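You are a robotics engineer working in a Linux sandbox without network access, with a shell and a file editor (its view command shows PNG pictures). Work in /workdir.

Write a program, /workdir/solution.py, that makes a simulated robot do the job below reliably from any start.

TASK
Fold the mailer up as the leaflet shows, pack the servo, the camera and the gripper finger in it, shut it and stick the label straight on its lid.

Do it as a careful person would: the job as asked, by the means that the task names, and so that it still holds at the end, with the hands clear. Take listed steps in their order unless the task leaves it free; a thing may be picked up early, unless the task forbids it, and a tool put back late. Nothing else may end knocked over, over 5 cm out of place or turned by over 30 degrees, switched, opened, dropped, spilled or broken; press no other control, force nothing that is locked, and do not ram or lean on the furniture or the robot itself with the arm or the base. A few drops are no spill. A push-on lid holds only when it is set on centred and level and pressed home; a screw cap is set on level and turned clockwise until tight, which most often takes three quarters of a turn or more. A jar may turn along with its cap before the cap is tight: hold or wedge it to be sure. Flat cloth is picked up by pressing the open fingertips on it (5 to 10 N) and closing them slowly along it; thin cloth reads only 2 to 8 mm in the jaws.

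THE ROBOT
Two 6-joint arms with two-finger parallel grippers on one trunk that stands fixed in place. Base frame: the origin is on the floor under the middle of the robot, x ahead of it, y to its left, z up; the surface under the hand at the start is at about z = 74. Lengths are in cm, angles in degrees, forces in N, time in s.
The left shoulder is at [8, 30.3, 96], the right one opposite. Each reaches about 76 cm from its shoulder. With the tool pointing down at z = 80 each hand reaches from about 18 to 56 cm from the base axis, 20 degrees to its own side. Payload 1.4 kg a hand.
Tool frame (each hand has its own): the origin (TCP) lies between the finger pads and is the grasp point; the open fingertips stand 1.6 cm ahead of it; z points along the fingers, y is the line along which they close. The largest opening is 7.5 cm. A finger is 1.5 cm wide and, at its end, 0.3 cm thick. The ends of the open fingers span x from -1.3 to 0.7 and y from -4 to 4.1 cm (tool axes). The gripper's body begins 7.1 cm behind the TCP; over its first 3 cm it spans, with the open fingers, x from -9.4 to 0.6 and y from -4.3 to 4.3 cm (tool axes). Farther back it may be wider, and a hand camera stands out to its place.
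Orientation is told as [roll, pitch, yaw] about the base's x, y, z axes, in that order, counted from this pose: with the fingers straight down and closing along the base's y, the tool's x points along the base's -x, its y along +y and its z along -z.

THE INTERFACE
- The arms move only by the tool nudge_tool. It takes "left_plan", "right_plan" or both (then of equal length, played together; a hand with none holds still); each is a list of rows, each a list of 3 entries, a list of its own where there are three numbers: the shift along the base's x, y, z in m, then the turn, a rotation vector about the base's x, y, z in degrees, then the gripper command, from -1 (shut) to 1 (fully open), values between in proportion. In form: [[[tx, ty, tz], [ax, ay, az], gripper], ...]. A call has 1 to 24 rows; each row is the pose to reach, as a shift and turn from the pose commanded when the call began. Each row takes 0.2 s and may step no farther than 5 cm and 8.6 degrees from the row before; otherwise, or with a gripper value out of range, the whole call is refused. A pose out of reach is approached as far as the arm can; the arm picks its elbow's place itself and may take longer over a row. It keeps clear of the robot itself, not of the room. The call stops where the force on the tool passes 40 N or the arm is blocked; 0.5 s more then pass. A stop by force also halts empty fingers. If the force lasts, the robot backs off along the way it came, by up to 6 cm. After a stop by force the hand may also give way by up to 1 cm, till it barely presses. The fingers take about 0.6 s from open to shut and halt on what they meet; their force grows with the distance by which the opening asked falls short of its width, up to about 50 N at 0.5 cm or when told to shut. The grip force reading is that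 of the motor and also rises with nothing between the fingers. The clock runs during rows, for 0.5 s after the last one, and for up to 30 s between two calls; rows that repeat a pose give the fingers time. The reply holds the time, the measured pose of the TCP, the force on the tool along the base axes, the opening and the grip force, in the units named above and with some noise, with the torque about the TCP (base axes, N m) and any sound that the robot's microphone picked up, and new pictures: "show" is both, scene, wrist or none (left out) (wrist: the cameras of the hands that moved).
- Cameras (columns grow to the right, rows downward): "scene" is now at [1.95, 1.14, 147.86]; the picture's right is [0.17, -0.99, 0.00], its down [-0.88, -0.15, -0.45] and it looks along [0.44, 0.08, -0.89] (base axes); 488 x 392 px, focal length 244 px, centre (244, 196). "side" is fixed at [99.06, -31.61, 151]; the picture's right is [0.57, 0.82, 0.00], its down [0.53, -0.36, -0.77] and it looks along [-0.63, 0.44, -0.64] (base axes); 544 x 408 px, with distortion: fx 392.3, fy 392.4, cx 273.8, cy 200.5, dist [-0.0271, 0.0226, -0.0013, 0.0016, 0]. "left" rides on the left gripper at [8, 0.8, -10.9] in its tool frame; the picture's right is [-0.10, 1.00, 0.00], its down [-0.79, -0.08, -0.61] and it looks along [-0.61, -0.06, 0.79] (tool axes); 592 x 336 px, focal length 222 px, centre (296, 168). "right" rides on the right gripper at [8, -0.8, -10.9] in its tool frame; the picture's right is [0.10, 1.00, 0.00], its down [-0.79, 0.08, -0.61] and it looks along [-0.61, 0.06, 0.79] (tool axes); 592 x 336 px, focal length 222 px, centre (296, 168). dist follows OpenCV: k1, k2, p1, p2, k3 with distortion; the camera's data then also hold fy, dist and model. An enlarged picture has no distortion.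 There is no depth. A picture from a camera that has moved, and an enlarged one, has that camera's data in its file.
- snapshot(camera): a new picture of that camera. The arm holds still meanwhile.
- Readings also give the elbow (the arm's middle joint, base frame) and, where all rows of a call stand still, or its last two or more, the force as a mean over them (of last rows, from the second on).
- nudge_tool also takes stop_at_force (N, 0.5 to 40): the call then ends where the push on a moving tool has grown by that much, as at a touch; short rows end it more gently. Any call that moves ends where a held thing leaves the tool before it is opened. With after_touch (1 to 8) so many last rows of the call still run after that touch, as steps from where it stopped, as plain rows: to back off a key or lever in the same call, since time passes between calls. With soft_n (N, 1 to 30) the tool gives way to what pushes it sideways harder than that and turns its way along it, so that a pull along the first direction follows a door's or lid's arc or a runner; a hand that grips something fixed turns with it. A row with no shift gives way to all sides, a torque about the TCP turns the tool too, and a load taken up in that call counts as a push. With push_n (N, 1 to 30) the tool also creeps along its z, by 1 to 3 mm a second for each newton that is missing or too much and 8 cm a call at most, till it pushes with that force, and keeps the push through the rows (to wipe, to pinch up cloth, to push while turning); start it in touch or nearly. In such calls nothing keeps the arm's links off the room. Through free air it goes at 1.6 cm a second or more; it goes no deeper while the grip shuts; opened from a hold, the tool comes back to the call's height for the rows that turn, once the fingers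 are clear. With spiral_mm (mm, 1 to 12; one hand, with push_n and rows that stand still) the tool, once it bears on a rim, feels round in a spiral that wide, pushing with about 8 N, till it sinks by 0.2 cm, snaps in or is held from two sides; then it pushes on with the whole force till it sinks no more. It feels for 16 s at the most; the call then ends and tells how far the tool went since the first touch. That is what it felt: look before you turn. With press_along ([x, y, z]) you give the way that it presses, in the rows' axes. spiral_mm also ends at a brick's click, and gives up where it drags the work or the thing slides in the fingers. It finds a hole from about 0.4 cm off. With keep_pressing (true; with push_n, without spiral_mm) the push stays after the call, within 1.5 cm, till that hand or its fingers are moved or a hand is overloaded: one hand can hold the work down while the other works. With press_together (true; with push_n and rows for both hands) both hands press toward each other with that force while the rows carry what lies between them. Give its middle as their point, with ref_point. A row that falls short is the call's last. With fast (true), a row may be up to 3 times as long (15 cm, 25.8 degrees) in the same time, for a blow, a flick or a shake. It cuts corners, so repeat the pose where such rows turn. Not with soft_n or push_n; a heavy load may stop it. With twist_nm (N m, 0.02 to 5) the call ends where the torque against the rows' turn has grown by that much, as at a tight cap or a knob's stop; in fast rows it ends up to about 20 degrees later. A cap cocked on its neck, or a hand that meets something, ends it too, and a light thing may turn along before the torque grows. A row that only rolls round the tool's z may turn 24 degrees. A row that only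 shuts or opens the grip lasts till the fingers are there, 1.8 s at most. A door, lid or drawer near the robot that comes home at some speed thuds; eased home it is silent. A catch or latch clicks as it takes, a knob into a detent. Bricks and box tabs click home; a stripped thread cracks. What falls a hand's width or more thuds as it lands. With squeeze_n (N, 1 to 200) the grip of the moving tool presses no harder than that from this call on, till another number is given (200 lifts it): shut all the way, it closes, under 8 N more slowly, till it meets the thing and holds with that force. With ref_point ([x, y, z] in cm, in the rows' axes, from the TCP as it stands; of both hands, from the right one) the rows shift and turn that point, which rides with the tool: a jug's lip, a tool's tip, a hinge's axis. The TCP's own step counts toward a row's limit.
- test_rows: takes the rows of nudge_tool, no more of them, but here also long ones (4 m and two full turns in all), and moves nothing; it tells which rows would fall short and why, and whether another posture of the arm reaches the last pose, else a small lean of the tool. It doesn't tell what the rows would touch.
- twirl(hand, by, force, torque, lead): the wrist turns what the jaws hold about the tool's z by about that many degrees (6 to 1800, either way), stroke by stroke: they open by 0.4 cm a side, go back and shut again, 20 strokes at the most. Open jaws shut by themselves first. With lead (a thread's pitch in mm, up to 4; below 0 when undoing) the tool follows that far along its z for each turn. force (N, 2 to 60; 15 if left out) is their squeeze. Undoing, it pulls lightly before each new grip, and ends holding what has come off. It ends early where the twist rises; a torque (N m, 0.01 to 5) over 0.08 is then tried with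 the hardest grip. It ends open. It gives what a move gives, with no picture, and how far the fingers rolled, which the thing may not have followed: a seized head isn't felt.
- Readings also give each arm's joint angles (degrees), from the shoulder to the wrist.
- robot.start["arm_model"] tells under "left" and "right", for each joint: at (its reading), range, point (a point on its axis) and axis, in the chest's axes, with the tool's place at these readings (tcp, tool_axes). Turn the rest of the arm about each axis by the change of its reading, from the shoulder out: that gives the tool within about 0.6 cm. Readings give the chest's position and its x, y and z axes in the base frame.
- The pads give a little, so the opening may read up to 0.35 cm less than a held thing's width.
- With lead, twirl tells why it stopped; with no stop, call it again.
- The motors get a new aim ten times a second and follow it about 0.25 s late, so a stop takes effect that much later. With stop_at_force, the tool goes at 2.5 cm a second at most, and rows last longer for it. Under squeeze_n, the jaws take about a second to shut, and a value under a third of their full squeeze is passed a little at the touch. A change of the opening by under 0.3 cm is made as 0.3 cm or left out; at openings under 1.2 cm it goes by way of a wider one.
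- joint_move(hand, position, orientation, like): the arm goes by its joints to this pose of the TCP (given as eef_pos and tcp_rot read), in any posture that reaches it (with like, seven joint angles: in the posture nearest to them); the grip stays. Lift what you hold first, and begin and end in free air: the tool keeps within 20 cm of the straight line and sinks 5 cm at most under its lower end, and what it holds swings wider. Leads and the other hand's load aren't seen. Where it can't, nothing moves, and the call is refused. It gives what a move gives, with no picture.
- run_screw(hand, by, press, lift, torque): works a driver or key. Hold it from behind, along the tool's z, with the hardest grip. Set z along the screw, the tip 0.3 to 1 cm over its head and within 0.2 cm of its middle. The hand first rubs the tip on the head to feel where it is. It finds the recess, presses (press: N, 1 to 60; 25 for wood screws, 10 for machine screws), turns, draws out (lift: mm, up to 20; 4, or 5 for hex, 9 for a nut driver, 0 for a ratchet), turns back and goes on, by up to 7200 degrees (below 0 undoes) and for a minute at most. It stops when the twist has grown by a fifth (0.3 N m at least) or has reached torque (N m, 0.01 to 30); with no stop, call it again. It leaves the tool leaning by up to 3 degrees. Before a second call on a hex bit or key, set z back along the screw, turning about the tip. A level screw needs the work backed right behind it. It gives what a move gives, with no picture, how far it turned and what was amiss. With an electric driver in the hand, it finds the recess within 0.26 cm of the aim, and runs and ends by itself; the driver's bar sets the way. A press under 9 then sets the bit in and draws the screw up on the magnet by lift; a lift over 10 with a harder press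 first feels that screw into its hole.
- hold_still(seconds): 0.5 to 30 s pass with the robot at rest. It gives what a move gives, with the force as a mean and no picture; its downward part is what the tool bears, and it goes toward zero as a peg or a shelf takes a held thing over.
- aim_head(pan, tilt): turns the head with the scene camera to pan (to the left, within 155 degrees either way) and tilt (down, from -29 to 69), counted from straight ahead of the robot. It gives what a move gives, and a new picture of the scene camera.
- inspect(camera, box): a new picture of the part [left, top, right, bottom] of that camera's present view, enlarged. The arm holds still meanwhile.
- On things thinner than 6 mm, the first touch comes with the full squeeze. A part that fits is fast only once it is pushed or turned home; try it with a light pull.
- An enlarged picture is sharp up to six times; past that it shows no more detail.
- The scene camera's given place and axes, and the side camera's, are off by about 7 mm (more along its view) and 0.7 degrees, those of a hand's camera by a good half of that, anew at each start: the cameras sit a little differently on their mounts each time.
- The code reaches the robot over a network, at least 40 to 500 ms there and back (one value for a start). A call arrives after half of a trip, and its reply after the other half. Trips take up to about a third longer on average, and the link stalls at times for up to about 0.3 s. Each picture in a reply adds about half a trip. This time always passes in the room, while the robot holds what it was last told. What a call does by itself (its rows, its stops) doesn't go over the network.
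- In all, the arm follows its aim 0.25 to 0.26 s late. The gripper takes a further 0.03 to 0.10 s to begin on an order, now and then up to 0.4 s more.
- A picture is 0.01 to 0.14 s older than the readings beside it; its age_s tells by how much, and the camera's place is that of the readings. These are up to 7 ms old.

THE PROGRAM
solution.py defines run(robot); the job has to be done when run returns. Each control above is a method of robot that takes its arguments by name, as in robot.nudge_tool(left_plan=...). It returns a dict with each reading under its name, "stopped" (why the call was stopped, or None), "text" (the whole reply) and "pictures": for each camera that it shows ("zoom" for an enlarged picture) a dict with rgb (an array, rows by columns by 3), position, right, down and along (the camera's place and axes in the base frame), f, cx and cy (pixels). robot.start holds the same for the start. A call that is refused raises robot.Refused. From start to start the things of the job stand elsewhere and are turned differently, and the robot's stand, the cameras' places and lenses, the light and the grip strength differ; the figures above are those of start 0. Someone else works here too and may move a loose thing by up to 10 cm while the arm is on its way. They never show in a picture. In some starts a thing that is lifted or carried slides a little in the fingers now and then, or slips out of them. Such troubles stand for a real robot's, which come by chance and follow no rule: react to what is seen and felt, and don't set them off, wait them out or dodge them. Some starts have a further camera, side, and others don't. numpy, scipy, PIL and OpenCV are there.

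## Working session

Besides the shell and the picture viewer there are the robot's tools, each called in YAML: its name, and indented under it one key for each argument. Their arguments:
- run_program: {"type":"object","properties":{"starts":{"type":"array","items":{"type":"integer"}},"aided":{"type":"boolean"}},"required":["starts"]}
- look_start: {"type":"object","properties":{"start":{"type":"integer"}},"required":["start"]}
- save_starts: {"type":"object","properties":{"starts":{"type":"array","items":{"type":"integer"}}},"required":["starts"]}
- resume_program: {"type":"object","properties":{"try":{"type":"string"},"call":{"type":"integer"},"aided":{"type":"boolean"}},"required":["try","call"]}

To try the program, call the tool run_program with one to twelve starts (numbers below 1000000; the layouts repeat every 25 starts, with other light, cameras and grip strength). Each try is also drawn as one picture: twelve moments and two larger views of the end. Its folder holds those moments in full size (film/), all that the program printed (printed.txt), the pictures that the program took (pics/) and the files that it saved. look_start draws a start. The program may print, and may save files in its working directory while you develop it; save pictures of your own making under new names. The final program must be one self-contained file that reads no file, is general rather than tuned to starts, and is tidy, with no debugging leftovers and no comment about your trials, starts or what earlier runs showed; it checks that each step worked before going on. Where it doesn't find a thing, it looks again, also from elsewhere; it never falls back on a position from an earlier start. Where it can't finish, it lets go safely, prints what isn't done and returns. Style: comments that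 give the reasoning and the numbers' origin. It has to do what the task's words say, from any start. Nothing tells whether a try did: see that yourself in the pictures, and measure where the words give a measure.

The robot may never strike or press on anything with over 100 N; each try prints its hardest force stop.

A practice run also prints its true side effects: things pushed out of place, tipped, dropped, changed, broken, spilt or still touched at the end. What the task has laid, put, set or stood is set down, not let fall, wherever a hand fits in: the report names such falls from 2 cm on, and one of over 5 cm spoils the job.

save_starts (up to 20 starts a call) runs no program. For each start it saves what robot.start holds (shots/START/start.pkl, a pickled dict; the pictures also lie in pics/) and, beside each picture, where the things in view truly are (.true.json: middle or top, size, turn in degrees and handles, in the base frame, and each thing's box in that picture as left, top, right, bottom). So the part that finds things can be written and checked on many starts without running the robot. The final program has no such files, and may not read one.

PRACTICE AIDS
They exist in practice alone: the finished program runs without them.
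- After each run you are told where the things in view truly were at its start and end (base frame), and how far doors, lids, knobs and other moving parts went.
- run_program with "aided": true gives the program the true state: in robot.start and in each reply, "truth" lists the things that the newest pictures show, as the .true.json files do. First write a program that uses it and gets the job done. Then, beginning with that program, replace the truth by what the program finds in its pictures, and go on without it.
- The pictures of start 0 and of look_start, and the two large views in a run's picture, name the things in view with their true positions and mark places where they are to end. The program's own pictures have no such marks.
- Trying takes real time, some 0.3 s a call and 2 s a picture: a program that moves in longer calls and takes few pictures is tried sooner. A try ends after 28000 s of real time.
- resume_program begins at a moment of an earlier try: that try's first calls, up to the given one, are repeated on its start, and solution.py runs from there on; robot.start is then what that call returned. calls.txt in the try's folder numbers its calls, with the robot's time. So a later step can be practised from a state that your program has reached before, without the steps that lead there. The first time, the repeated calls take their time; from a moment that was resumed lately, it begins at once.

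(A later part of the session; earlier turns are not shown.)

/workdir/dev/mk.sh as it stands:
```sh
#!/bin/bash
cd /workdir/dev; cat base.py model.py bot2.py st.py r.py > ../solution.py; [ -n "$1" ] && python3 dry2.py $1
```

```bash
cd /workdir; cat src/p4.py; cat src/p3.py
```

```text
# ---------------------------------------------------------------- handling the spares

# Where each spare is packed: its u, and the ways to hold it as (turned about, lean, v of the
# fingertips). With these leans the wide side of the fingers just passes the back wall and
# their straight side the front wall, and each spare stays 2 cm clear of the tuck flap's way.
BERTHS = {'servo': (-4.8, [(0, 22, -1.2), (180, 29, -0.1), (0, 29, -0.2), (0, 16, -2), (180, 36, 1.4)]),
          'camera': (0.6, [(about_face, n, v) for n, v in ((22, -1.2), (29, -0.2), (16, -2)) for about_face in (0, 180)]),
          'gripper finger': (5.2, [(0, 20, -1.6), (0, 15, -2), (180, 39, 2.2)])}
OVER_WALL = 11       # the walls are 7.1 high, and a spare that tips in the fingers hangs 3.5 lower
GRIP_LEVEL = 0.45    # of the fingertips over what the spare lies on


def grip_frame(name, frame, about_face):
    """A frame at the place to grip a spare, with v along its length."""
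    return frame @ flat(*SPARES[name]['grips'][about_face // 180], about_face - 90, 0)


def over(frame, near, gap, z=0, v=0, push=0):
    """The left hand z above the grip at `frame`."""
    return aim(frame, [0, v, GRIP_LEVEL + z], lean('left', 0, near), gap, [0, 0, -push])


class Carrier(Bench):
    """Takes up spares with the left hand and sets them down."""

    held = None    # the spare in the left hand: its name, where it was gripped and the hand's lean

    def grips(self, name, frame, ways, slack=0):
        """Those of the ways (turned about, lean, ...) in which the hand gets at a spare at `frame`."""
        heights = self.heights(0.5, set(self.spares) - {name}, slack=slack)
        gap = SPARES[name]['width'] + 3.2
        for way in ways:
            G = grip_frame(name, frame, way[0])
            if self.fits('left', [over(G, way[1], gap), over(G, way[1], gap, 7)], heights):
                yield way

    def packing_grip(self, name, frame):
        return next(self.grips(name, frame, BERTHS[name][1]), None)

    def take(self, name, way, wary=True):
        """Grips a spare and lifts it 3.5 cm; False if it lies elsewhere than was thought."""
        about_face, near = way[:2]
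        width = SPARES[name]['width']

        def hover(z, gap=width + 3.2):
            return over(grip_frame(name, self.spares[name], about_face), near, gap, z)

        def still_there():
            was = self.spares[name]
            score, seen = spot_spare(self.snap('left'), name, was[:2, 3] - 9, was[:2, 3] + 9)
            if score > SURE and apart(seen, was)[0] < 2:
                # The hand's own camera tells the place better, the scene camera the direction.
                self.spares[name] = flat(*place(seen)[:2], place(was)[2])
            return not wary or score > 1.5 and apart(seen, was)[0] < 2

        self.go(left=[hover(13), hover(7)], step=4.5, swing=8, hold=1)
        if still_there():
            self.go(left=hover(2.8), hold=1)
            if still_there():
                self.go(left=hover(0), step=1, trim=0.8)
                self.go(left=hover(0, 0), hold=5, trim=0.3, options=dict(squeeze_n=30))
                if 1.2 < self.arms.gap('left') < width + 1:
                    self.held = name, grip_frame(name, self.spares[name], about_face), near
                    self.carry(hover(3.5, 0), step=1.5)
                    return True
                self.go(left=hover(0), hold=2, options=dict(squeeze_n=200))
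        self.go(left=hover(13))
        self.park('left')
        before = self.spares[name]
        self.find_spare(name, before[:2, 3])
        return wary and apart(before, self.spares[name])[0] < 1 and self.take(name, way, wary=False)

    def carry(self, path, **how):
        self.go(left=path, carrying=True, **how)
        if self.arms.gap('left') < 1.2:
            raise Dropped(f'the {self.held[0]} slipped out')

    def set_down(self, G, near):
        """Lowers what is held till it bears on the ground, lets go and rises."""
        self.carry(over(G, near, 0, 1.5), step=2)
        self.carry(over(G, near, 0, 0, push=3), step=0.5, trim=0.8, hold=1)
        gap = self.arms.gap('left') + 1.1
        self.go(left=over(G, near, gap), hold=2, trim=0.01, options=dict(squeeze_n=200))
        self.held = None
        self.go(left=over(G, near, gap, 3), step=1.5)
        return gap

    def put_back(self):
        """Returns a spare that is still in the hand to where it was taken."""
        if self.held and self.arms.gap('left') > 1.2:
            _, G, near = self.held
            now = self.arms.aim['left']
            level = max(3.5, OVER_WALL * (norm(now.T[:2, 3] - self.M[:2, 3]) < 15))
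            self.carry([now.but(max(0, TABLE + 2 + level - now.T[2, 3]) * Z), over(G, near, 0, level)])
            self.set_down(G, near)
        self.held = None

    def set_aside(self, name, keep_out):
        """Moves a spare to the nearest free place outside `keep_out` where it can be taken for packing."""
        taken = (self.heights(1.5, set(self.spares) - {name}) > 0) | keep_out | footprint(self.M, OUTLINES, 2)
        others = [frame[:3, 3] for other, frame in self.spares.items() if other != name]
        # Beyond y = 22 the hand stays clear of the wings of the upright lid.
        spots = [flat(x, y, yaw) for x in np.arange(max(self.edge + 6, 29), 60, 2) for y in range(22, 62, 2)
                 for yaw in (0, 30, -30) if min(norm(vec(x, y, TABLE) - p) for p in others) > 8]
        spots = [F for F in spots if not (taken & footprint(F, SPARES[name]['outline'], 0.5)).any()]
        spots.sort(key=lambda F: apart(F, self.spares[name])[0] + 0.2 * abs(place(F)[2]) + 0.5 * abs(F[0, 3] - 42))
        ways = [(about_face, near) for near in (20, 8, -5, 33, -17, -27, 41) for about_face in (0, 180)]
        # Where a spare lies hard by the leaflet, the fingers may brush that.
        for way in itertools.chain(*(self.grips(name, self.spares[name], ways, slack) for slack in (0, 2, 4))):
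            for spot in spots[:60]:
                spot = spot @ flat(0, 0, way[0], 0)
                if any(self.grips(name, spot, [way])) and self.packing_grip(name, spot):
                    if self.take(name, way):
                        G = grip_frame(name, spot, way[0])
                        self.carry(over(G, way[1], 0, 3.5), swing=8)
                        gap = self.set_down(G, way[1])
                        self.spares[name] = spot
                        self.go(left=over(G, way[1], gap, 12), step=4.5)
                    return
        raise Failed(f'there is no way to move the {name} aside')


# ---------------------------------------------------------------- laying the blank straight

HUB = vec(0, 4.5, 0)    # the blank needs the least room when it turns about this point


class Dragger(Carrier):
    """Slides the flat blank under two pressing fingertips to where both hands can fold it."""

    work = fold_place = None

    def choose_work_place(self):
        """Straight before the robot, as far aside as the feeder and the leaflet demand.

        The finger that lifts the front wall needs 16 cm of table before the floor's middle;
        once that wall is up, 9.2 cm do. The hands reach 31 cm to each side.
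        """
        blocked = self.heights(0.5, (), mailer=False) > 0

        def best(x):
            # The farther away the blank lies, the more the left hand, which holds it, needs it on its side.
            liked = np.clip(self.M[1, 3], -2 + 0.8 * max(0, x - 40), 2 + 0.4 * max(0, x - 40))

            def cost(W):
                room = footprint(W, OUTLINES + [box(-31, 31, -2, 10), box(-27.5, 27.5, -14, 10)])
                return (room & blocked)[:, int(self.edge / ROOM.cell):].sum() + abs(W[1, 3] - liked)

            return min((flat(x, y, -90) for y in range(-4, 12)), key=cost)

        self.work, self.fold_place = best(max(40, self.edge + 16)), best(max(38.5, self.edge + 9.2))

    def route(self):
        """Frames from the blank to the work place, by the detour that passes things best."""
        blocked = self.heights(1.5, (), mailer=False) > 0
        spares = [footprint(frame, SPARES[name]['outline'], 1.5) for name, frame in self.spares.items()]
        start, end = apply(self.M, HUB), apply(self.work, HUB)
        twist = wrap(place(self.work)[2] - place(self.M)[2])
        routes = []
        for angle in (twist, twist - 360 * np.sign(twist)) if abs(twist) > 110 else (twist,):
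            for detour in itertools.product(range(-9, 10, 3), range(-15, 16, 3), [0]):
                count = int(max(abs(angle) / 5, (norm(end - start) + 2 * norm(detour)) / 2, 2))
                frames = []
                for share in np.linspace(0, 1, count + 1):
                    hub = start + share * (end - start) + np.array(detour) * min(1, 4 * share, 4 - 4 * share)
                    frames.append(flat(*hub[:2], place(self.M)[2] + share * angle) @ pose(-HUB))
                points = np.vstack([apply(F, EDGE_POINT[::2]) for F in frames[1:]])
                hubs = np.array([apply(F, HUB)[0] for F in frames])
                # The hub must stay well on the table and within the hands' reach.
                stray = np.clip(self.edge + 12 - hubs, 0, None).max() + np.clip(hubs - 54, 0, None).max()
                cost = (3 * ROOM.at(blocked, points).sum() + 12 * sum(ROOM.at(s, points).any() for s in spares)
                        + 20 * stray + 1.5 * norm(detour) + abs(angle) / 6)
                routes.append((cost, frames))
        return min(routes, key=lambda route: route[0])[1]

    def pressing(self, hand, frame, point, z=0, push=(0, 0, 0)):
        """Shut fingertips on a point of the blank, leaning toward the shoulder as the distance asks."""
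        spot = apply(frame, point)
        away = self.from_shoulder(hand, spot)
        radial = flat(*spot[:2], heading(away) - 90)
        tilt = np.clip(12 + 2.4 * (norm(away) - 46), 12, 39)
        return aim(radial, [0, 0, CARD + z], lean(hand, 0, tilt), 0, radial[:3, :3].T @ push)

    def holds(self, frames, heights):
        """Two points on the card, far apart, that the hands can follow through these frames."""
        middle = frames[len(frames) // 2]
        card = grown((~footprint(middle, OUTLINES, 0.5)).astype(np.uint8), 4) == 0
        hub = apply(middle, HUB)
        options = itertools.product((0, 4, 8), (13, 11, 9.5), (0, 20, -20, 40, -40))
        for pull, half, slant in sorted(options, key=lambda o: o[0] - 2 * o[1] + abs(o[2]) / 8):
            centre = hub + pull * unit(vec(36, 0, TABLE) - hub + 1e-3 * U)
            spots = {h: centre + SIDE[h] * half * vec(sin(slant), -cos(slant), 0) for h in HANDS}
            points = {h: apply(inv(middle), spot) for h, spot in spots.items()}
            goals = {h: [self.pressing(h, F, points[h]) for F in (frames[0], middle, frames[-1])] for h in HANDS}
            gaps = [cdist(apply(a.T, hand_points(0)), apply(b.T, hand_points(0))).min() for a, b in zip(*goals.values())]
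            if (all(ROOM.at(card, spot) for spot in spots.values()) and min(gaps) > 4
                    and all(goal.T[0, 3] > self.edge + 2 for h in HANDS for goal in goals[h])
                    and all(self.fits(h, goals[h], heights) for h in HANDS)):
                return points
        return None

    def stroke(self, route):
        """Drags the blank along the route, by up to 70 degrees."""
        heights = self.heights(1, mailer=False)
        count = max(i for i in range(len(route)) if abs(wrap(place(route[1])[2] - place(route[0])[2])) * i <= 70)
        while (points := self.holds(route[:count + 1], heights)) is None:
            count = int(count * 0.7)
            if not count:
                raise Failed('the hands find no hold on the blank')
        self.go(**{h: [self.pressing(h, self.M, points[h], z) for z in (13, 3)] for h in HANDS}, step=4.5, swing=8)
        before = self.M
        if not (self.look() and apart(before, self.M)[0] > 2):
            # 4 N on each finger grip the card; its drag on the table is about 0.6 of that.
            self.go(**{h: self.pressing(h, route[0], points[h], 0, -4 * Z) for h in HANDS}, step=0.8)
            paths = {h: [self.pressing(h, F, p, 0, 2.4 * unit(apply(F, p) - apply(last, p) + 1e-6) - 4 * Z)
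                         for last, F in zip(route, route[1:count + 1])] for h, p in points.items()}
            self.go(**paths, step=2.4, ramp=5, hold=1)
            self.M = route[count]
        self.go(**{h: [self.pressing(h, self.M, points[h], z) for z in (0.3, 11)] for h in HANDS}, step=4, ramp=5)

    def lay_straight(self):
        self.choose_work_place()
        zone = np.any([footprint(F, OUTLINES + [box(-29, 29, -2, 4)], 1.5) for F in (self.work, self.fold_place)], 0)
        for _ in range(14):
            # What is left then is made up when both hands hold the blank by its inner walls.
            there = max(np.divide(apart(self.M, self.work), (3, 8))) < 1
            route = [self.M] if there else self.route()
            swept = np.any([zone] + [footprint(F, OUTLINES, 1) for F in route], 0)
            in_way = [n for n, F in self.spares.items() if (footprint(F, SPARES[n]['outline']) & swept).any()]
            if in_way:
                self.set_aside(max(in_way, key=lambda n: self.spares[n][1, 3]), swept)
            elif there:
                return
            else:
                self.stroke(route)
                self.look()
        raise Failed('the blank does not come to the work place')

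    def calibrate_in_place(self):
        """Measures anew where the work is done; touching the blank tells the hands' height best."""
        def finger(hand, u, v, z, push=0):
            return self.at([SIDE[hand] * u, v, CARD + z], lean(hand, 8), 0, [0, 0, -push])

        touches = []
        self.approach(lambda: {h: finger(h, 21, 0, 12) for h in HANDS}, step=4.5, swing=8)
        for spot in ((21, 0), (12.5, 1), (12, -7.5)):
            self.both(finger, [(*spot, 3), (*spot, 1.3)], step=4)
            self.both(finger, [(*spot, 0), (*spot, 0, 5)], step=0.5, hold=1)
            touches += [(h, self.arms.angles(h), self.arms.read(h)) for h in HANDS]
            self.both(finger, [(*spot, 0.3), (*spot, 3)], ramp=5)
        self.both(finger, [(16, -6, 13)], step=4.5)
        self.calibrate(self.work, touches)


# ---------------------------------------------------------------- looking and keeping clear

ROOM = Chart((0, -80), (100, 80), 0.5)
AHEAD = flat(39, 0, -90)     # the mailer's frame when it lies straight before the robot
PLATE = 15.5                 # the robot's own base plate reaches this far ahead, and this high


def hand_points(gap):
    """Points on a hand's fingers, body, camera and wrist, in the tool's frame."""
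    points = [(x, s * (gap / 2 + np.interp(z, [-7.1, 1.6], [1.8, 0.3])), z)
              for s in (-1, 1) for z in np.arange(1.6, -7.1, -1)
              for x in np.linspace(np.interp(z, [-4.5, -3.4, 1.6], [-9.4, -5, -0.6]), 0.65, 5)]
    points += itertools.product(np.linspace(-9.4, 0.6, 5), (-4.3, 0, 4.3), (-7.1, -10.1))
    points += itertools.product((6.3, 10.3), (-2.9, 2.9), (-10.5, -14.5))
    points += itertools.product((-7.9, -0.9), (-3.5, 3.5), (-15, -20))
    return np.array(points)


def footprint(frame, outlines, margin=0):
    """The cells of ROOM under outlines that are given in `frame`."""
    image = np.zeros(ROOM.shape, np.uint8)
    for outline in outlines:
        paint(image, ROOM.pixel(apply(frame, raised(outline, 0))))
    return grown(image, round(margin / ROOM.cell)) > 0


class Bench:
    """The robot at its table: where things are, and where a hand may go."""

    def __init__(self, robot):
        self.arms = Arms(robot)
        self.mount = {camera: np.eye(4) for camera in HANDS + ('scene',)}
        self.overview = None             # the scene camera's last whole picture
        self.M, self.folds = None, {}    # the mailer's frame and how far its creases are bent
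        self.spares = {}                 # the frames of the spares
        self.label = None                # the label's frame on its feeder
        self.edge = None                 # x of the table's front edge
        self.fixtures = np.zeros(ROOM.shape)

    def at(self, *arguments, **more):
        return aim(self.M, *arguments, **more)

    def go(self, **paths):
        return self.arms.go(**paths)

    def both(self, make, waypoints, **how):
        waypoints = list(waypoints)
        return self.go(**{h: [make(h, *w) for w in waypoints] for h in HANDS}, **how)

    def park(self, *hands, gap=0):
        """Out of the scene camera's sight of the table."""
        self.go(**{h: aim(AHEAD, [SIDE[h] * 38, -14, 26], lean(h, 0, 8, 10), gap) for h in hands or HANDS},
                step=4.5, swing=8)

    def view(self, camera, picture):
        view = View(picture)
        view.T = view.given @ self.mount[camera]
        if camera in HANDS:
            view.T = self.arms.correction(camera) @ view.T
        return view

    def snap(self, camera):
        return self.view(camera, self.arms.call('snapshot', camera=camera)['pictures'][camera])

    def turn_head(self, pan, tilt):
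        self.overview = self.view('scene', self.arms.call('aim_head', pan=pan, tilt=tilt)['pictures']['scene'])

    def zoom(self, points, margin):
        """An enlarged picture of the scene camera with `margin` cm around these points."""
        view, points = self.overview, np.atleast_2d(points)
        pixels = view.project(points, view.given @ self.mount['scene'])
        size = np.array(view.red.shape[::-1])
        spare = margin * view.f / norm(points.mean(0) - view.T[:3, 3])
        low, high = pixels.min(0) - spare, pixels.max(0) + spare
        span = size * np.clip(((high - low) / size).max(), 1 / 6, 1)
        corner = np.clip((low + high - span) / 2, 0, size - span)
        box_in_view = np.r_[corner, corner + span].astype(int).tolist()
        return self.view('scene', self.arms.call('inspect', camera='scene', box=box_in_view)['pictures']['zoom'])

    def mailer_view(self):
        return self.zoom(carried(folded(self.M, self.folds), EDGE_PANEL, EDGE_POINT), 7)

    def look(self, loose=None):
        """Measures the mailer's place and the creases in `loose` (name: lowest, highest angle).

        Tells whether the mailer lies elsewhere than was thought.
        """
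        loose = loose or {}
        view = self.mailer_view()
        seeds = [self.M]
        for reach in (13, 30):
            score, rough = spot_mailer(view, self.M, self.folds, range(-32, 33, 4), reach)
            if score > 0.5 and max(np.divide(apart(rough, self.M), (1.2, 5))) > 1:
                seeds.append(rough)
            fits = [fit_mailer(view, M, likeliest_folds(view, M, self.folds, loose), loose) for M in seeds]
            M, folds, count = max(fits, key=lambda fit: fit[2])
            if count >= 30:
                moved = max(np.divide(apart(M, self.M), (0.7, 3))) > 1
                self.M, self.folds = M, folds
                return moved
            view = self.snap('scene')
        raise Failed('the mailer is not where it was')

    def approach(self, make, loose=None, **how):
        """Goes to the hovering aims that `make` gives, and follows if the mailer was moved meanwhile."""
        for _ in range(3):
            self.go(**make(), **how)
            if not self.look(loose):
                return

    def find_blank(self):
        """Looks for the flat blank, turning the head if it is not in plain sight."""
        for pan, tilt in ((0, 62), (-20, 58), (20, 58)):
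            self.turn_head(pan, tilt)
            score, self.M = spot_mailer(self.overview, flat(45, 0, 0), {}, range(0, 360, 4), 35)
            if score > 1:
                view = self.mailer_view()
                self.M, _, count = fit_mailer(view, self.M, {}, reaches=(16, 8, 4, 2.5))
                if count >= 40:
                    return view
        raise Failed('the mailer is not to be seen')

    def calibrate(self, station=None, touches=()):
        """Learns where hands and cameras truly are from pictures of the flat blank, taken around `station`."""
        # Five poses near those of the work that differ in every joint: u, v, z, out, near, roll.
        poses = ((20, -6, 16, 0, 0, 25), (18, 0, 13, 14, 0, 90), (23, 6, 19, -8, 15, 105),
                 (15, -3, 14, 25, 28, 35), (23, 0, 20, -8, 0, 60))
        self.park(gap=7.5)
        self.find_blank()
        if station is None:
            # The hands keep to the blank's side of the table, but clear of the leaflet and the feeder.
            station = flat(39, np.clip(self.M[1, 3], -4, 4), -90)
        shots = []
        for u, v, z, *attitude in poses:
            reply = self.go(**{h: aim(station, [SIDE[h] * u, v, z], lean(h, *attitude), 7.5) for h in HANDS},
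                            step=4.5, swing=8, hold=1, options=dict(show='wrist'))
            shots += [(h, self.arms.angles(h), self.arms.read(h), self.arms.gap(h), View(reply['pictures'][h]))
                      for h in HANDS]
        before = self.M
        self.park()
        scene = self.find_blank()
        if max(np.divide(apart(before, self.M), (0.4, 1.5))) > 1:
            raise Failed('the mailer was moved while the cameras measured it')
        chains, mount, M, counts = fit_robot(self.arms.model, scene, shots, touches, self.M)
        if min(sum(counts[1::2]), sum(counts[2::2])) < 150:
            raise Failed('the hands\' cameras do not agree on the mailer\'s outline')
        self.arms.chain, self.mount, self.M = chains, mount, flat(*place(M))
        self.overview.T = self.overview.given @ mount['scene']
        for h in HANDS:
            self.arms.aim[h] = Aim(self.arms.true(h), 0)

    def find_spare(self, name, around=None):
        """Looks for a spare with the scene camera, then with the left hand's from several places."""
        areas = [(around - 14, around + 14)] if around is not None else []
        areas += [(vec(16, y - 32), vec(68, y + 32)) for y in (31, -10)]
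        found = []
        for low, high in areas:
            corners = raised(box(low[0], high[0], low[1], high[1]), TABLE)
            found.append(spot_spare(self.zoom(corners, 0), name, low, high))
            if found[-1][0] > SURE:
                break
        guess = place(max(found, key=lambda f: f[0])[1])
        # Up to x = 44 the hand stays clear of the leaflet.
        for x, y in ((np.clip(guess[0] - 3, 22, 44), guess[1]), (34, 42), (34, 15), (30, -5)):
            if max(score for score, _ in found) > SURE:
                break
            above = aim(flat(x, y, -90), [0, 0, 16], lean('left'), 7.5)
            if self.fits('left', [above], self.heights(2, ())):
                self.go(left=above, step=4.5, swing=8, hold=1)
                found.append(spot_spare(self.snap('left'), name, (14, y - 25), (68, y + 25)))
                self.park('left')
        score, frame = max(found, key=lambda f: f[0])
        if score < LIKELY:
            raise Failed(f'the {name} is not to be seen')
        self.spares[name] = frame

    def find_label(self):
        """Looks for the label on its feeder, and then again with the head turned toward it."""
        for pan in (0, -15, -30):
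            if pan:
                self.park('right')
                self.turn_head(pan, 62)
            score, frame = spot_label(self.snap('scene'), (15, -70), (80, 20))
            frame, share = fit_label(self.zoom(frame[:3, 3], 10), frame, 0.003)
            if pan:
                self.turn_head(0, 62)
            if score > 1.3 and share > 0.5:
                self.label = frame
                return
        raise Failed('the label is not to be seen')

    def survey(self):
        """Finds the spares, the label, the table's front edge and all that stands fixed on it."""
        view = self.overview
        colour = view.from_above(ROOM)
        table = cv2.morphologyEx(colour['table'].astype(np.uint8), cv2.MORPH_OPEN, np.ones((5, 5)))
        self.edge = np.percentile([row.argmax() for row in table if row.any()], 30) * ROOM.cell
        other = ~colour['table'] & ~footprint(self.M, OUTLINES, 1.5)
        self.find_label()
        for name in SPARES:
            self.find_spare(name)
            other &= ~footprint(self.spares[name], [disc(0, 0, 6.5)])
        feeder = np.vstack([apply(self.label, raised(FEEDER, z)) for z in (0, TABLE - LABEL_LEVEL)])
        for points in [feeder] + [apply(self.arms.true(h), hand_points(0)) for h in HANDS]:
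            hidden = view.on_level(view.project(points), TABLE)[:, :2].astype(np.float32)
            other &= ~footprint(np.eye(4), [cv2.convexHull(hidden)[:, 0]], 2.5)
        self.raise_fixtures(cv2.morphologyEx(other.astype(np.uint8), cv2.MORPH_OPEN, np.ones((7, 7))))

    def raise_fixtures(self, solid):
        """Takes all that is not table to rise from its near edge as the leaflet does, by 1.35 in 1."""
        for i in range(1, ROOM.shape[1]):
            self.fixtures[:, i] = solid[:, i] * (self.fixtures[:, i - 1] + 1.35 * ROOM.cell)
        self.fixtures[:, :int((self.edge + 2) / ROOM.cell)] = 0
        self.fixtures[:, :int(PLATE / ROOM.cell)] = PLATE

    def heights(self, margin, spares=SPARES, mailer=True, slack=0):
        """How high things stand over each cell of ROOM: each widened by `margin`, the fixtures lowered by `slack`."""
        heights = np.maximum(self.fixtures - slack, (LABEL_LEVEL - TABLE) * footprint(self.label, [FEEDER, LABEL]))
        for name in spares:
            heights = np.maximum(heights, SPARE_HEIGHT * footprint(self.spares[name], SPARES[name]['outline']))
        for T, outline in zip(folded(self.M, self.folds), OUTLINES) if mailer else ():
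            top = apply(T, raised(outline, 0))[:, 2].max() - TABLE
            if top > 1:
                heights = np.maximum(heights, top * footprint(T, [outline]))
        return grown(heights, round(margin / ROOM.cell))

    def from_shoulder(self, hand, point):
        return point[:2] - self.arms.chain[hand].point[0, :2]

    def reaches(self, hand, goal):
        """Whether the arm gets there from its usual posture with 6 degrees left in each joint."""
        chain = self.arms.chain[hand]
        start = aim(AHEAD, [SIDE[hand] * 22, 0, 10], lean(hand, 0, 10), 0).T
        q = chain.at
        for share in (0, 0.35, 0.7, 1):
            q, reached = chain.solve(between(start, goal.T, share), q, 25 if share == 1 else 5)
        return reached and np.abs(q[:, None] - chain.range).min() > 6

    def fits(self, hand, goals, heights):
        """Whether the hand is clear of all things at these aims, and reaches them."""
        for goal in goals:
            points = apply(goal.T, hand_points(goal.gap))
            under = ROOM.at(heights, points)
            if (points[:, 2] - TABLE < np.where(under > 0, under + 0.3, -0.3)).any():
                return False
        return all(self.reaches(hand, goal) for goal in goals)
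```

```bash
cd /workdir; cat src/p0.py src/p1.py; cat src/harness.py; cat src/mk.sh; cat src/extra.py
```

```text
"""Folds a mailer, packs three spares in it, shuts it and labels its lid.

Lengths are in cm, angles in degrees and forces in N. Most poses are given in the mailer's
frame: u to its right, v to its back (toward the lid), z up from the table.
"""
import copy
import itertools
from contextlib import suppress
from functools import partial

import cv2
import numpy as np
from scipy.ndimage import map_coordinates
from scipy.optimize import least_squares
from scipy.spatial.distance import cdist
from scipy.spatial.transform import Rotation

HANDS = ('left', 'right')
SIDE = {'left': -1, 'right': 1}
OTHER = {'left': 'right', 'right': 'left'}
U, V, Z = np.eye(3)
TABLE = 74.0


class Failed(Exception):
    """A step did not work."""


class Stopped(Failed):
    """The robot ended a move early: it was blocked or overloaded."""


class Dropped(Failed):
    """What a hand carried has left its fingers."""


# ---------------------------------------------------------------- geometry

def vec(*values):
    return np.array(values, float)


def norm(v):
    return float(np.linalg.norm(v))


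def unit(v):
    return np.asarray(v, float) / norm(v)


def sin(angle):
    return np.sin(np.radians(angle))


def cos(angle):
    return np.cos(np.radians(angle))


def heading(v):
    return float(np.degrees(np.arctan2(v[1], v[0])))


def wrap(angle, period=360):
    return (angle + period / 2) % period - period / 2


def from_rotvec(v):
    return cv2.Rodrigues(np.radians(np.asarray(v, float)))[0]


def rotvec(R):
    return np.degrees(Rotation.from_matrix(R).as_rotvec())


def turn(axis, angle):
    return from_rotvec(unit(axis) * angle)


def pose(p, R=np.eye(3)):
    T = np.eye(4)
    T[:3, :3], T[:3, 3] = R, p
    return T


def flat(x, y, yaw, z=TABLE):
    return pose([x, y, z], turn(Z, yaw))


def place(T):
    """x, y and yaw of a frame that lies flat."""
    return vec(T[0, 3], T[1, 3], heading(T[:, 0]))


def inv(T):
    return pose(-T[:3, :3].T @ T[:3, 3], T[:3, :3].T)


def apply(T, p):
    return np.asarray(p, float) @ T[:3, :3].T + T[:3, 3]


def about(point, axis, angle):
    R = turn(axis, angle)
    return pose(point - R @ point, R)


def apart(A, B):
    """The distance and the angle between two poses."""
    return norm(A[:3, 3] - B[:3, 3]), norm(rotvec(A[:3, :3] @ B[:3, :3].T))


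def between(A, B, share):
    return pose(A[:3, 3] + share * (B[:3, 3] - A[:3, 3]),
                from_rotvec(share * rotvec(B[:3, :3] @ A[:3, :3].T)) @ A[:3, :3])


def tool(z, x):
    """The tool's axes, given the way that the fingers point and the camera's side."""
    z = unit(z)
    x = unit(x - z * (x @ z))
    return np.c_[x, np.cross(z, x), z]


def lean(hand, out=0, near=0, roll=0):
    """Fingers down, the wrist leaning outward by `out` and toward the robot by `near`.

    At roll 0 the hand's camera is on the robot's side and the jaws close along u;
    at roll 90 the camera is on the outer side and they close along v.
    """
    s = SIDE[hand]
    return turn(U, near) @ turn(V, s * out) @ turn(Z, s * roll) @ tool(-Z, -V)


# ---------------------------------------------------------------- arms

TIP = vec(0, 0, 1.6)    # between the fingertips, in the tool's frame
TCP = vec(0, 0, 0)
# The joints are springs with friction: their stiffness (N m/rad) and how far they trail
# a command (degrees), from how the readings follow the commands.
STIFFNESS = vec(80, 80, 80, 10, 10, 10)
TRAIL = vec(0.21, 0.65, 0.42, 0.3, 0.38, 0.36)
JOINTS = [0, 1, 3, 4, 5, 6]    # the third reading belongs to no joint
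# Each joint keeps this far from its ends, and the elbow from being stretched straight.
RESERVE = np.array([(4, -4), (4, -4), (20, -4), (4, -4), (4, -4), (4, -4)])
MOST_LAG = 7.6    # the robot takes an arm for blocked when a large joint lags by 10 degrees


class Chain:
    """One arm's kinematics, from robot.start['arm_model']."""

    def __init__(self, model, chest):
        self.at = np.array(model['at'])[JOINTS]
        self.range = np.array(model['range'])[JOINTS]
        self.point = np.array(model['point'])[JOINTS] + chest
        self.axis = np.array([unit(model['axis'][i]) for i in JOINTS])
        u, _, vt = np.linalg.svd(np.array(model['tool_axes']).T)
        self.tool = pose(np.array(model['tcp']) + chest, u @ vt)

    def bent(self, offset, base):
        """The same arm with `offset` added to its joints' readings and its foot moved by `base`."""
        chain = copy.copy(self)
        chain.at, chain.tool = self.at - offset, base @ self.tool
        chain.point, chain.axis = apply(base, self.point), self.axis @ base[:3, :3].T
        return chain

    def links(self, q):
        """The tool's pose, and a point on each joint's axis with its direction."""
        T = np.eye(4)
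        points, axes = np.empty((6, 3)), np.empty((6, 3))
        for i in range(6):
            points[i], axes[i] = apply(T, self.point[i]), T[:3, :3] @ self.axis[i]
            R = from_rotvec(self.axis[i] * (q[i] - self.at[i]))
            T = T @ pose(self.point[i] - R @ self.point[i], R)
        return T @ self.tool, points, axes

    def forward(self, q):
        return self.links(q)[0]

    def solve(self, T, q, rounds=40, tip=TCP, lever=15):
        """Damped least squares from q on, with a turn counted as the shift that it gives at `lever`.

        Also tells whether T is reached, to 1 mm.
        """
        low, high = (self.range + RESERVE).T
        q = np.clip(q, low, high)
        for _ in range(rounds):
            now, points, axes = self.links(q)
            swing = cv2.Rodrigues(T[:3, :3] @ now[:3, :3].T)[0].ravel()
            error = np.r_[apply(T, tip) - apply(now, tip), lever * swing]
            J = np.c_[np.cross(axes, apply(now, tip) - points), lever * axes].T
            for _ in range(3):
                step = np.degrees(np.linalg.solve(J.T @ J + 0.5 * np.eye(6), J.T @ error))
                stuck = (q <= low) & (step < 0) | (q >= high) & (step > 0)
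                if not stuck.any():
                    break
                J[:, stuck] = 0
            q = np.clip(q + step * 25 / max(25, np.abs(step).max()), low, high)
            if np.abs(step).max() < 0.02:
                break
        return q, norm(error) < 0.1

    def nearest(self, T, q, tip):
        """Joint angles for T; at the end of its reach the tool leans about `tip` as little as it must."""
        q, reached = self.solve(T, q, tip=tip)
        if not reached:
            q = self.solve(T, q, tip=tip, lever=1.5)[0]
            off, angle = apart(self.forward(q) @ pose(tip), T @ pose(tip))
            if off > 0.3 or angle > 22:
                raise Failed('a pose is out of reach')
        return q


class Aim:
    """Where a tool is truly to be, its opening, and the push that it is to give at `tip`."""

    def __init__(self, T, gap, push=(0, 0, 0), tip=TIP):
        self.T, self.gap, self.push, self.tip = T, gap, np.array(push, float), tip

    def but(self, shift=(0, 0, 0), back=0, gap=None, push=None):
        """The same aim, shifted in the base frame or drawn back along the fingers."""
        return Aim(pose(shift - back * self.T[:3, 2]) @ self.T, self.gap if gap is None else gap,
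                   self.push if push is None else push, self.tip)


def aim(frame, point, R, gap, push=(0, 0, 0), tip=TIP):
    """The aim that puts the tool's point `tip` at `point`, all given in `frame`."""
    return Aim(frame @ pose(np.array(point, float) - R @ tip, R), gap, frame[:3, :3] @ push, tip)


class Arms:
    """Turns true poses and pushes into rows for nudge_tool."""

    def __init__(self, robot):
        self.robot, self.reply = robot, robot.start
        chest = np.array(robot.start['chest position'])
        self.model = {h: Chain(robot.start['arm_model'][h], chest) for h in HANDS}
        self.chain = dict(self.model)                   # the arms as they truly are
        self.trail = {h: np.zeros(6) for h in HANDS}    # -1 to 1: the way each joint last went
        self.bias = {h: np.zeros(3) for h in HANDS}
        self.sent = {h: self.read(h) for h in HANDS}    # the poses last commanded
        self.aim = {h: Aim(self.true(h), self.gap(h)) for h in HANDS}
        self.heard = ''

    def call(self, name, **arguments):
        reply = getattr(self.robot, name)(**arguments)
        if 'left_eef_pos' in reply:
            self.reply = reply
        self.heard += ''.join(t for t in reply['text'].split('\n') if t.startswith('heard'))
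        return reply

    def gap(self, hand):
        return self.reply[hand + '_finger_gap']

    def force(self, hand):
        return np.array(self.reply[hand + '_ft_force'])

    def angles(self, hand):
        return np.array(self.reply[hand + '_joint angles'])[JOINTS]

    def read(self, hand):
        R = Rotation.from_euler('xyz', self.reply[hand + '_tcp_rot'], degrees=True).as_matrix()
        return pose(self.reply[hand + '_eef_pos'], R @ np.diag([-1, 1, -1]))

    def correction(self, hand):
        """Takes a pose that rides on the hand from where it is read to where it truly is."""
        q = self.angles(hand)
        return self.chain[hand].forward(q) @ inv(self.model[hand].forward(q))

    def true(self, hand):
        return self.correction(hand) @ self.read(hand)

    def miss(self, hand):
        """By how much the working point of the tool is off its aim."""
        wanted = self.aim[hand]
        return apply(self.true(hand), wanted.tip) - apply(wanted.T, wanted.tip)

    def restart(self, *hands):
        """A stop leaves the command up to 1.5 cm from where the hand is read; joint_move sets it there."""
        for hand in hands:
            self.sent[hand] = self.read(hand)
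            with suppress(self.robot.Refused):
                self.call('joint_move', hand=hand, position=list(self.reply[hand + '_eef_pos']),
                          orientation=list(self.reply[hand + '_tcp_rot']), like=list(self.reply[hand + '_joint angles']))
            self.aim[hand] = Aim(self.true(hand), self.aim[hand].gap)

    def command(self, hand, wanted, q0, trail):
        """The pose to ask for: ahead of the aim by what the push and the friction take."""
        chain = self.chain[hand]
        q = chain.nearest(pose(self.bias[hand]) @ wanted.T, q0, wanted.tip)
        now, points, axes = chain.links(q)
        torque = np.cross(axes, apply(now, wanted.tip) - points) @ wanted.push / 100
        lag = np.degrees(torque / STIFFNESS)
        lag *= MOST_LAG / max(MOST_LAG, *np.abs(lag[:3]))
        trail = np.clip(trail + (q - q0) / 0.25, -1, 1)
        return self.model[hand].forward(np.clip(q + lag + TRAIL * trail, *(chain.range + RESERVE / 2).T)), q, trail

    def plan(self, paths, step, swing, ramp):
        """Rows (command, aim, trail) by hand; the hands pass their waypoints together."""
        last, trail = dict(self.aim), dict(self.trail)
        q = {h: self.chain[h].solve(last[h].T, self.angles(h), tip=last[h].tip, lever=1.5)[0] for h in paths}
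        rows = {h: [] for h in paths}
        for i in range(max(map(len, paths.values()))):
            goals = {h: path[min(i, len(path) - 1)] for h, path in paths.items()}
            count = 1
            for h, goal in goals.items():
                way = max(np.divide(apart(goal.T, last[h].T), (step, swing)))
                load = norm(goal.push - last[h].push) / ramp
                count = max(count, int(np.ceil(max(load, way + load * (0.3 if way > 1 else 1)) - 1e-6)))
            for h, goal in goals.items():
                for share in np.arange(1, count + 1) / count:
                    mid = Aim(between(last[h].T, goal.T, share), goal.gap,
                              last[h].push + share * (goal.push - last[h].push), goal.tip)
                    asked, q[h], trail[h] = self.command(h, mid, q[h], trail[h])
                    rows[h].append((asked, mid, trail[h]))
                last[h] = goal
        return rows

    def shorten(self, rows):
        """Halves the rows that pass nudge_tool's limits of 5 cm and 8.6 degrees."""
        i = 0
        while i < len(next(iter(rows.values()))):
            before = {h: r[i - 1][0] if i else self.sent[h] for h, r in rows.items()}
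            if any(max(np.divide(apart(r[i][0], before[h]), (4.8, 8.4))) > 1 for h, r in rows.items()):
                for h, r in rows.items():
                    r.insert(i, (between(before[h], r[i][0], 0.5),) + r[i][1:])
            else:
                i += 1

    def row(self, hand, asked, gap):
        sent = self.sent[hand]
        return [((asked[:3, 3] - sent[:3, 3]) / 100).tolist(),
                rotvec(asked[:3, :3] @ sent[:3, :3].T).tolist(), float(np.clip(gap / 3.75 - 1, -1, 1))]

    def go(self, step=3.0, swing=7.0, ramp=2.0, hold=0, trim=0, carrying=False, options=None, **paths):
        """Moves the hands through their aims.

        step, swing and ramp bound the shift, the turn and the change of push from row to row;
        `hold` more rows stand still at the end; `trim` is the share of the present miss
        that is made up for on top of the last call's share.
        """
        paths = {h: p if isinstance(p, list) else [p] for h, p in paths.items()}
        for h in paths:
            self.bias[h] = np.clip(self.bias[h] - trim * self.miss(h), -1.5, 1.5) if trim else np.zeros(3)
        rows = self.plan(paths, step, swing, ramp)
        rows = {h: r + [r[-1]] * hold for h, r in rows.items()}
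        for _ in range(40):
            self.shorten(rows)
            plans = {h + '_plan': [self.row(h, asked, mid.gap) for asked, mid, _ in r[:24]]
                     for h, r in rows.items()}
            reply = self.call('nudge_tool', **plans, **(options or {}))
            stop = reply['stopped'] or ('out of reach' if 'out of reach' in reply['text'] else '')
            if 'held thing left' in stop and not carrying:
                # Card that slides from between the fingers ends a call too: go on from that row.
                rows = {h: r[int(stop.split('row ')[1].split()[0]) - 1:] for h, r in rows.items()}
                count = len(next(iter(rows.values())))
                for h in HANDS:
                    rows.setdefault(h, [(self.sent[h], self.aim[h], self.trail[h])] * count)
                self.restart(*HANDS)
                continue
            if stop:
                self.restart(*(rows if 'out of reach' in stop else HANDS))
                raise (Dropped if 'held thing left' in stop else Stopped)(f'a move ended early: {stop}')
            for h, r in rows.items():
                self.sent[h], self.aim[h], self.trail[h] = r[:24][-1]
            for h in rows:
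                # So far from its command a hand bears 12 N or more, unless the robot has backed it off.
                if apart(self.sent[h], self.read(h))[0] > 7 and norm(self.force(h)) < 6:
                    self.restart(h)
                    raise Stopped(f'the {h} hand was overloaded')
            rows = {h: r[24:] for h, r in rows.items()}
            if not any(rows.values()):
                return reply
        raise Failed('a move was stopped again and again')

    def by_joints(self, hand, goal, like=None):
        """Waypoints that turn all joints evenly, which passes the wrist's straight pose well."""
        chain = self.chain[hand]
        q0 = chain.solve(self.aim[hand].T, self.angles(hand))[0]
        q1 = chain.nearest(goal.T, q0 if like is None else like, goal.tip)
        count = int(np.abs(q1 - q0).max() / 6) + 1
        return [Aim(chain.forward(q0 + (q1 - q0) * i / count), goal.gap, tip=goal.tip)
                for i in range(1, count)] + [goal]



# ======== development harness
import pickle,glob,os,time,traceback,sys
np.set_printoptions(legacy='1.25',suppress=True,precision=1,linewidth=250)
LOG=open('log.txt','w',buffering=1)
def log(*a): LOG.write(' '.join(map(str,a))+'\n')
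SHORT={'mailer front wall':'F','mailer back wall':'B','mailer lid':'lid','mailer tuck flap':'flap'}
MINE={'front':'F','back':'B','lid':'lid','flap':'flap'}
for sd in HANDS:
    for a,m,b_ in (('front ear','front ear','fe'),('back ear','back ear','be'),('outer wall','wall','o'),('wall top','rim','t'),('inner wall','inner','i'),('lid wing','wing','w')):
        SHORT[f'mailer {sd} {a}']=MINE[f'{sd} {m}']=sd[0].upper()+b_
class Proxy:
    def __init__(s,robot,n=0): s.robot=robot; s.start=robot.start; s.Refused=robot.Refused; s.n=n; s.truth={}; s.shown={}; s.t=0; s.pics=[]; s.text=''
    def __getattr__(s,name):
        def f(**k):
            r=getattr(s.robot,name)(**k); s.n+=1; s.t=r.get('t',s.t)
            for t in r.get('truth') or []: s.truth[t['name']]=t
            s.text=s.text*(name=='joint_move')+' '.join(l[:110] for l in r['text'].split('\n') if l and not l.startswith(('t:','left_','right_','chest','head','left joints allow','right joints allow','truth','taken','stops so')) and 'times; it has' not in l and 'Enlarged' not in l)
            for c,p in (r.get('pictures') or {}).items(): s.pics.append((s.n,c,p))
            return r
        return f
    def news(s):
        o=''
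        for k,t in s.truth.items():
            if k in SHORT:
                if abs(t['now']-s.shown.get(k,0))>2.5: s.shown[k]=t['now']; o+=f" {SHORT[k]}={t['now']:.0f}"
            elif k in ('mailer','label',*SPARES):
                v=vec(*t['centre'],t['yaw']/4,t['tilt']/4)
                if np.abs(v-s.shown.get(k,0)).max()>0.35: s.shown[k]=v; o+=f" {k[:3].upper()}({v[0]:.1f},{v[1]:.1f},{v[2]-74:.1f},{t['yaw']:.0f}"+(f",t{t['tilt']})" if t['tilt'] else ')')
        return o
def caller():
    return ''
    names=[f.name for f in traceback.extract_stack() if f.name not in ('go','both','against','<lambda>','caller','look','approach','pinch','carry','dev_run','run','<module>','attempt','take_','step')]
    return names[-1][:14] if names else ''
def _go(self,**k):
    P=self.arms.robot
    try: return Bench.go(self,**k)
    finally:
        o=''; F=self.M if self.M is not None else AHEAD
        for h in HANDS:
            if h in k:
                R=F[:3,:3].T; f=lambda v,p:','.join(f'{x:.{p}f}' for x in v)
                o+=f" {h[0]}[{f(apply(inv(F)@self.arms.true(h),self.arms.aim[h].tip),1)}] e[{f(R@self.arms.miss(h),1)}] F[{f(R@self.arms.force(h),0)}] g{self.arms.gap(h):.2f}"
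                a=R@rotvec(self.arms.true(h)[:3,:3]@self.arms.aim[h].T[:3,:3].T)
                if norm(a)>3 and norm(self.arms.aim[h].push)>4: o+=f" a[{f(a,0)}]"
        log(P.n,caller(),o.replace('-0.0','0').replace('0.0','0').replace('-0,','0,').replace('-0]','0]'),P.news(),P.text)
Job.go=_go
def _look(self,loose=None):
    P=self.arms.robot; moved=Bench.look(self,loose); t=P.truth.get('mailer')
    err=place(self.M)-[*t['centre'][:2],t['yaw']] if t else np.zeros(3); err[2]=wrap(err[2])
    log(P.n,'LOOK',place(self.M),'err',err,'n',self.dbg,'moved' if moved else '',{MINE[k]:round(self.folds.get(k,0)) for k in loose or ()} or '')
    return moved
_fit=fit_mailer
def fit_mailer(*a,**k):
    r=_fit(*a,**k); Job.dbg=r[2]; return r
Job.look=_look
def print(*a):
    log('PRINT',*a); sys.stdout.write(' '.join(map(str,a))+'\n')
for _n in ('roll_inner_wall','seat_inner_wall'):
    def _w(self,hand,_n=_n): log('---',_n,hand); return getattr(Folder,_n)(self,hand)
    setattr(Job,_n,_w)
_lal=Job.look_at_lid
def lal(self):
    r=_lal(self); log('   LID',self.folds['lid'],self.folds['flap'],r); return r
Job.look_at_lid=lal
_spot=spot_spare
def spot_spare(view,name,low,high):
    s,F=_spot(view,name,low,high); t=PROXY.truth.get(name)
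    err=place(F)-[*t['centre'][:2],t['yaw']] if t else np.zeros(3); err[2]=wrap(err[2])
    log(PROXY.n,'SPOT',name,f'{s:.2f}',place(F),'err',err); return s,F
_fl=fit_label
def fit_label(view,frame,rise):
    F,s=_fl(view,frame,rise); t=PROXY.truth.get('label')
    log(PROXY.n,'LABEL',f'{s:.2f}',place(F),f'{F[2,3]:.2f}',(t['centre'],t['yaw']) if t else ''); return F,s
_fr=fit_robot
def fit_robot(models,scene,shots,touches,M):
    r=_fr(models,scene,shots,touches,M); log('TOUCH',vec(*[(r[0][h].forward(q)@inv(models[h].forward(q))@T@pose(TIP))[2,3]-74.28 for h,q,T in touches])); t=PROXY.truth.get('mailer')
    log('CAL',place(r[2]),(t['centre'],t['yaw']) if t else '',r[3],{h:models[h].at-r[0][h].at for h in HANDS}); return r
def dev_run(robot,resume=None,until=None,tries=1,shots=()):
    """resume: (run folder, step number)"""
    global PROXY
    first=(0,0); states={}; key=lambda k:k if isinstance(k,tuple) else (k,0)
    if isinstance(resume,list):
        def off(c):
            st=pickle.load(open(f'/workdir/runs/{c[0]}/states.pkl','rb')); r=pickle.loads(st[key(c[1])][1])['arms']['reply']
            return sum(np.abs(np.subtract(r[k],robot.start[k])).sum() for k in ('left_joint angles','right_joint angles','t'))
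        resume=min(resume,key=off); log('RESUME',resume,off(resume))
        if len(resume)>3: until=resume[3]
    if resume:
        states=pickle.load(open(f'/workdir/runs/{resume[0]}/states.pkl','rb')); states={key(k):v for k,v in states.items()}; first=key(resume[1]); n,blob=states[first]; states={k:v for k,v in states.items() if k<=first}
        PROXY=Proxy(robot,n); job=Job.__new__(Job); d=pickle.loads(blob); arms=Arms.__new__(Arms); arms.__dict__=d.pop('arms'); job.__dict__=d; job.arms=arms; arms.robot=PROXY
        if 'left_eef_pos' in robot.start: arms.reply=robot.start
        def rebuild(cls,dd): o=cls.__new__(cls); o.__dict__=dd; return o
        arms.model={h:rebuild(Chain,c) for h,c in arms.model.items()}; arms.chain={h:rebuild(Chain,c) for h,c in arms.chain.items()}; arms.aim={h:rebuild(Aim,c) for h,c in arms.aim.items()}
        job.overview=job.overview and rebuild(View,job.overview); job.hold={h:rebuild(Aim,c) for h,c in job.hold.items()}
    else: PROXY=Proxy(robot); job=Job(PROXY)
    job.dbg=0
    def keep(i):
        d=dict(job.__dict__); a=dict(job.arms.__dict__); a.pop('robot'); a['reply']={k:v for k,v in a['reply'].items() if k!='pictures'}
        for k in ('model','chain','aim'): a[k]={h:v.__dict__ for h,v in a[k].items()}
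        d['arms']=a; d['overview']=job.overview and job.overview.__dict__; d.pop('dbg',0); d['hold']={h:v.__dict__ for h,v in job.hold.items()}
        states[i]=(PROXY.n,pickle.dumps(d)); pickle.dump(states,open('states.pkl','wb'))
    del job.dbg
    if resume and len(resume)>2 and resume[2]:
        log('=== special',time.strftime('%H:%M:%S'))
        try: globals()[resume[2]](job)
        except Exception as e: log(traceback.format_exc()[-700:])
        log('=== end',time.strftime('%H:%M:%S')); return
    try:
        for i,(what,moves) in enumerate(job.steps()):
            if i<first[0]: continue
            if i==until: keep((i,0)); break
            for k in range(tries):
                try:
                    for j,move in enumerate(moves):
                        if k==0 and (i,j)<first: continue
                        if (i,j) not in states or k==0: keep((i,j))
                        log(f'=== {i},{j} {what} call {PROXY.n} t {PROXY.t:.0f}',time.strftime('%H:%M:%S'))
                        move()
                    break
                except (Failed,robot.Refused) as e:
                    log('FAILED',repr(e)); 
                    if k==tries-1: raise
                    job.back_off()
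        log(f'=== end call {PROXY.n} t {PROXY.t:.0f}',time.strftime('%H:%M:%S'))
    except Exception as e:
        log(traceback.format_exc()[-700:] if not isinstance(e,Failed) else ''); print('STOP',repr(e))
    log('STATE',' '.join(f"{SHORT[k]}={t['now']:.0f}" for k,t in PROXY.truth.items() if k in SHORT))
def shot(job,cam='side',margin=13,at=(0,0,4),name=''):
    P=job.arms.robot; pic=P.robot.snapshot(camera=cam)['pictures'][cam]; P.n+=1
    if cam in ('side','scene'):
        v=View(pic); c=v.project(apply(job.M,at)); h,w=pic['rgb'].shape[:2]; r=margin*v.f/norm(apply(job.M,at)-v.T[:3,3])
        b=[c[0]-r,c[1]-r*h/w,c[0]+r,c[1]+r*h/w]; pic=P.inspect(camera=cam,box=[int(max(x,0)) for x in b])['pictures']['zoom']
    cv2.imwrite(f'z{P.n:03d}_{cam}{name}.png',(255*(pic['rgb'][:,:,::-1]/255.)**0.65).astype(np.uint8))
#!/bin/bash
# usage: mk.sh "dev_run arguments"  (no argument: the plain program)
cd /workdir/src; cat p0.py p1.py p2.py p3.py p4.py p5.py p6.py > ../solution.py
if [ $# -gt 0 ]; then cat harness.py >> ../solution.py; [ -f extra.py ] && cat extra.py >> ../solution.py; echo "def run(robot): dev_run(robot,$1)" >> ../solution.py; fi
python3 -c "import ast;ast.parse(open('/workdir/solution.py').read())"
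def ears(job):
    job.folds.update(each('front ear',-33))
    for i,(what,moves) in enumerate(job.steps()):
        if 5<=i<=10:
            for j,m in enumerate(moves):
                log(f'=== {i},{j} {what}'); m()
```

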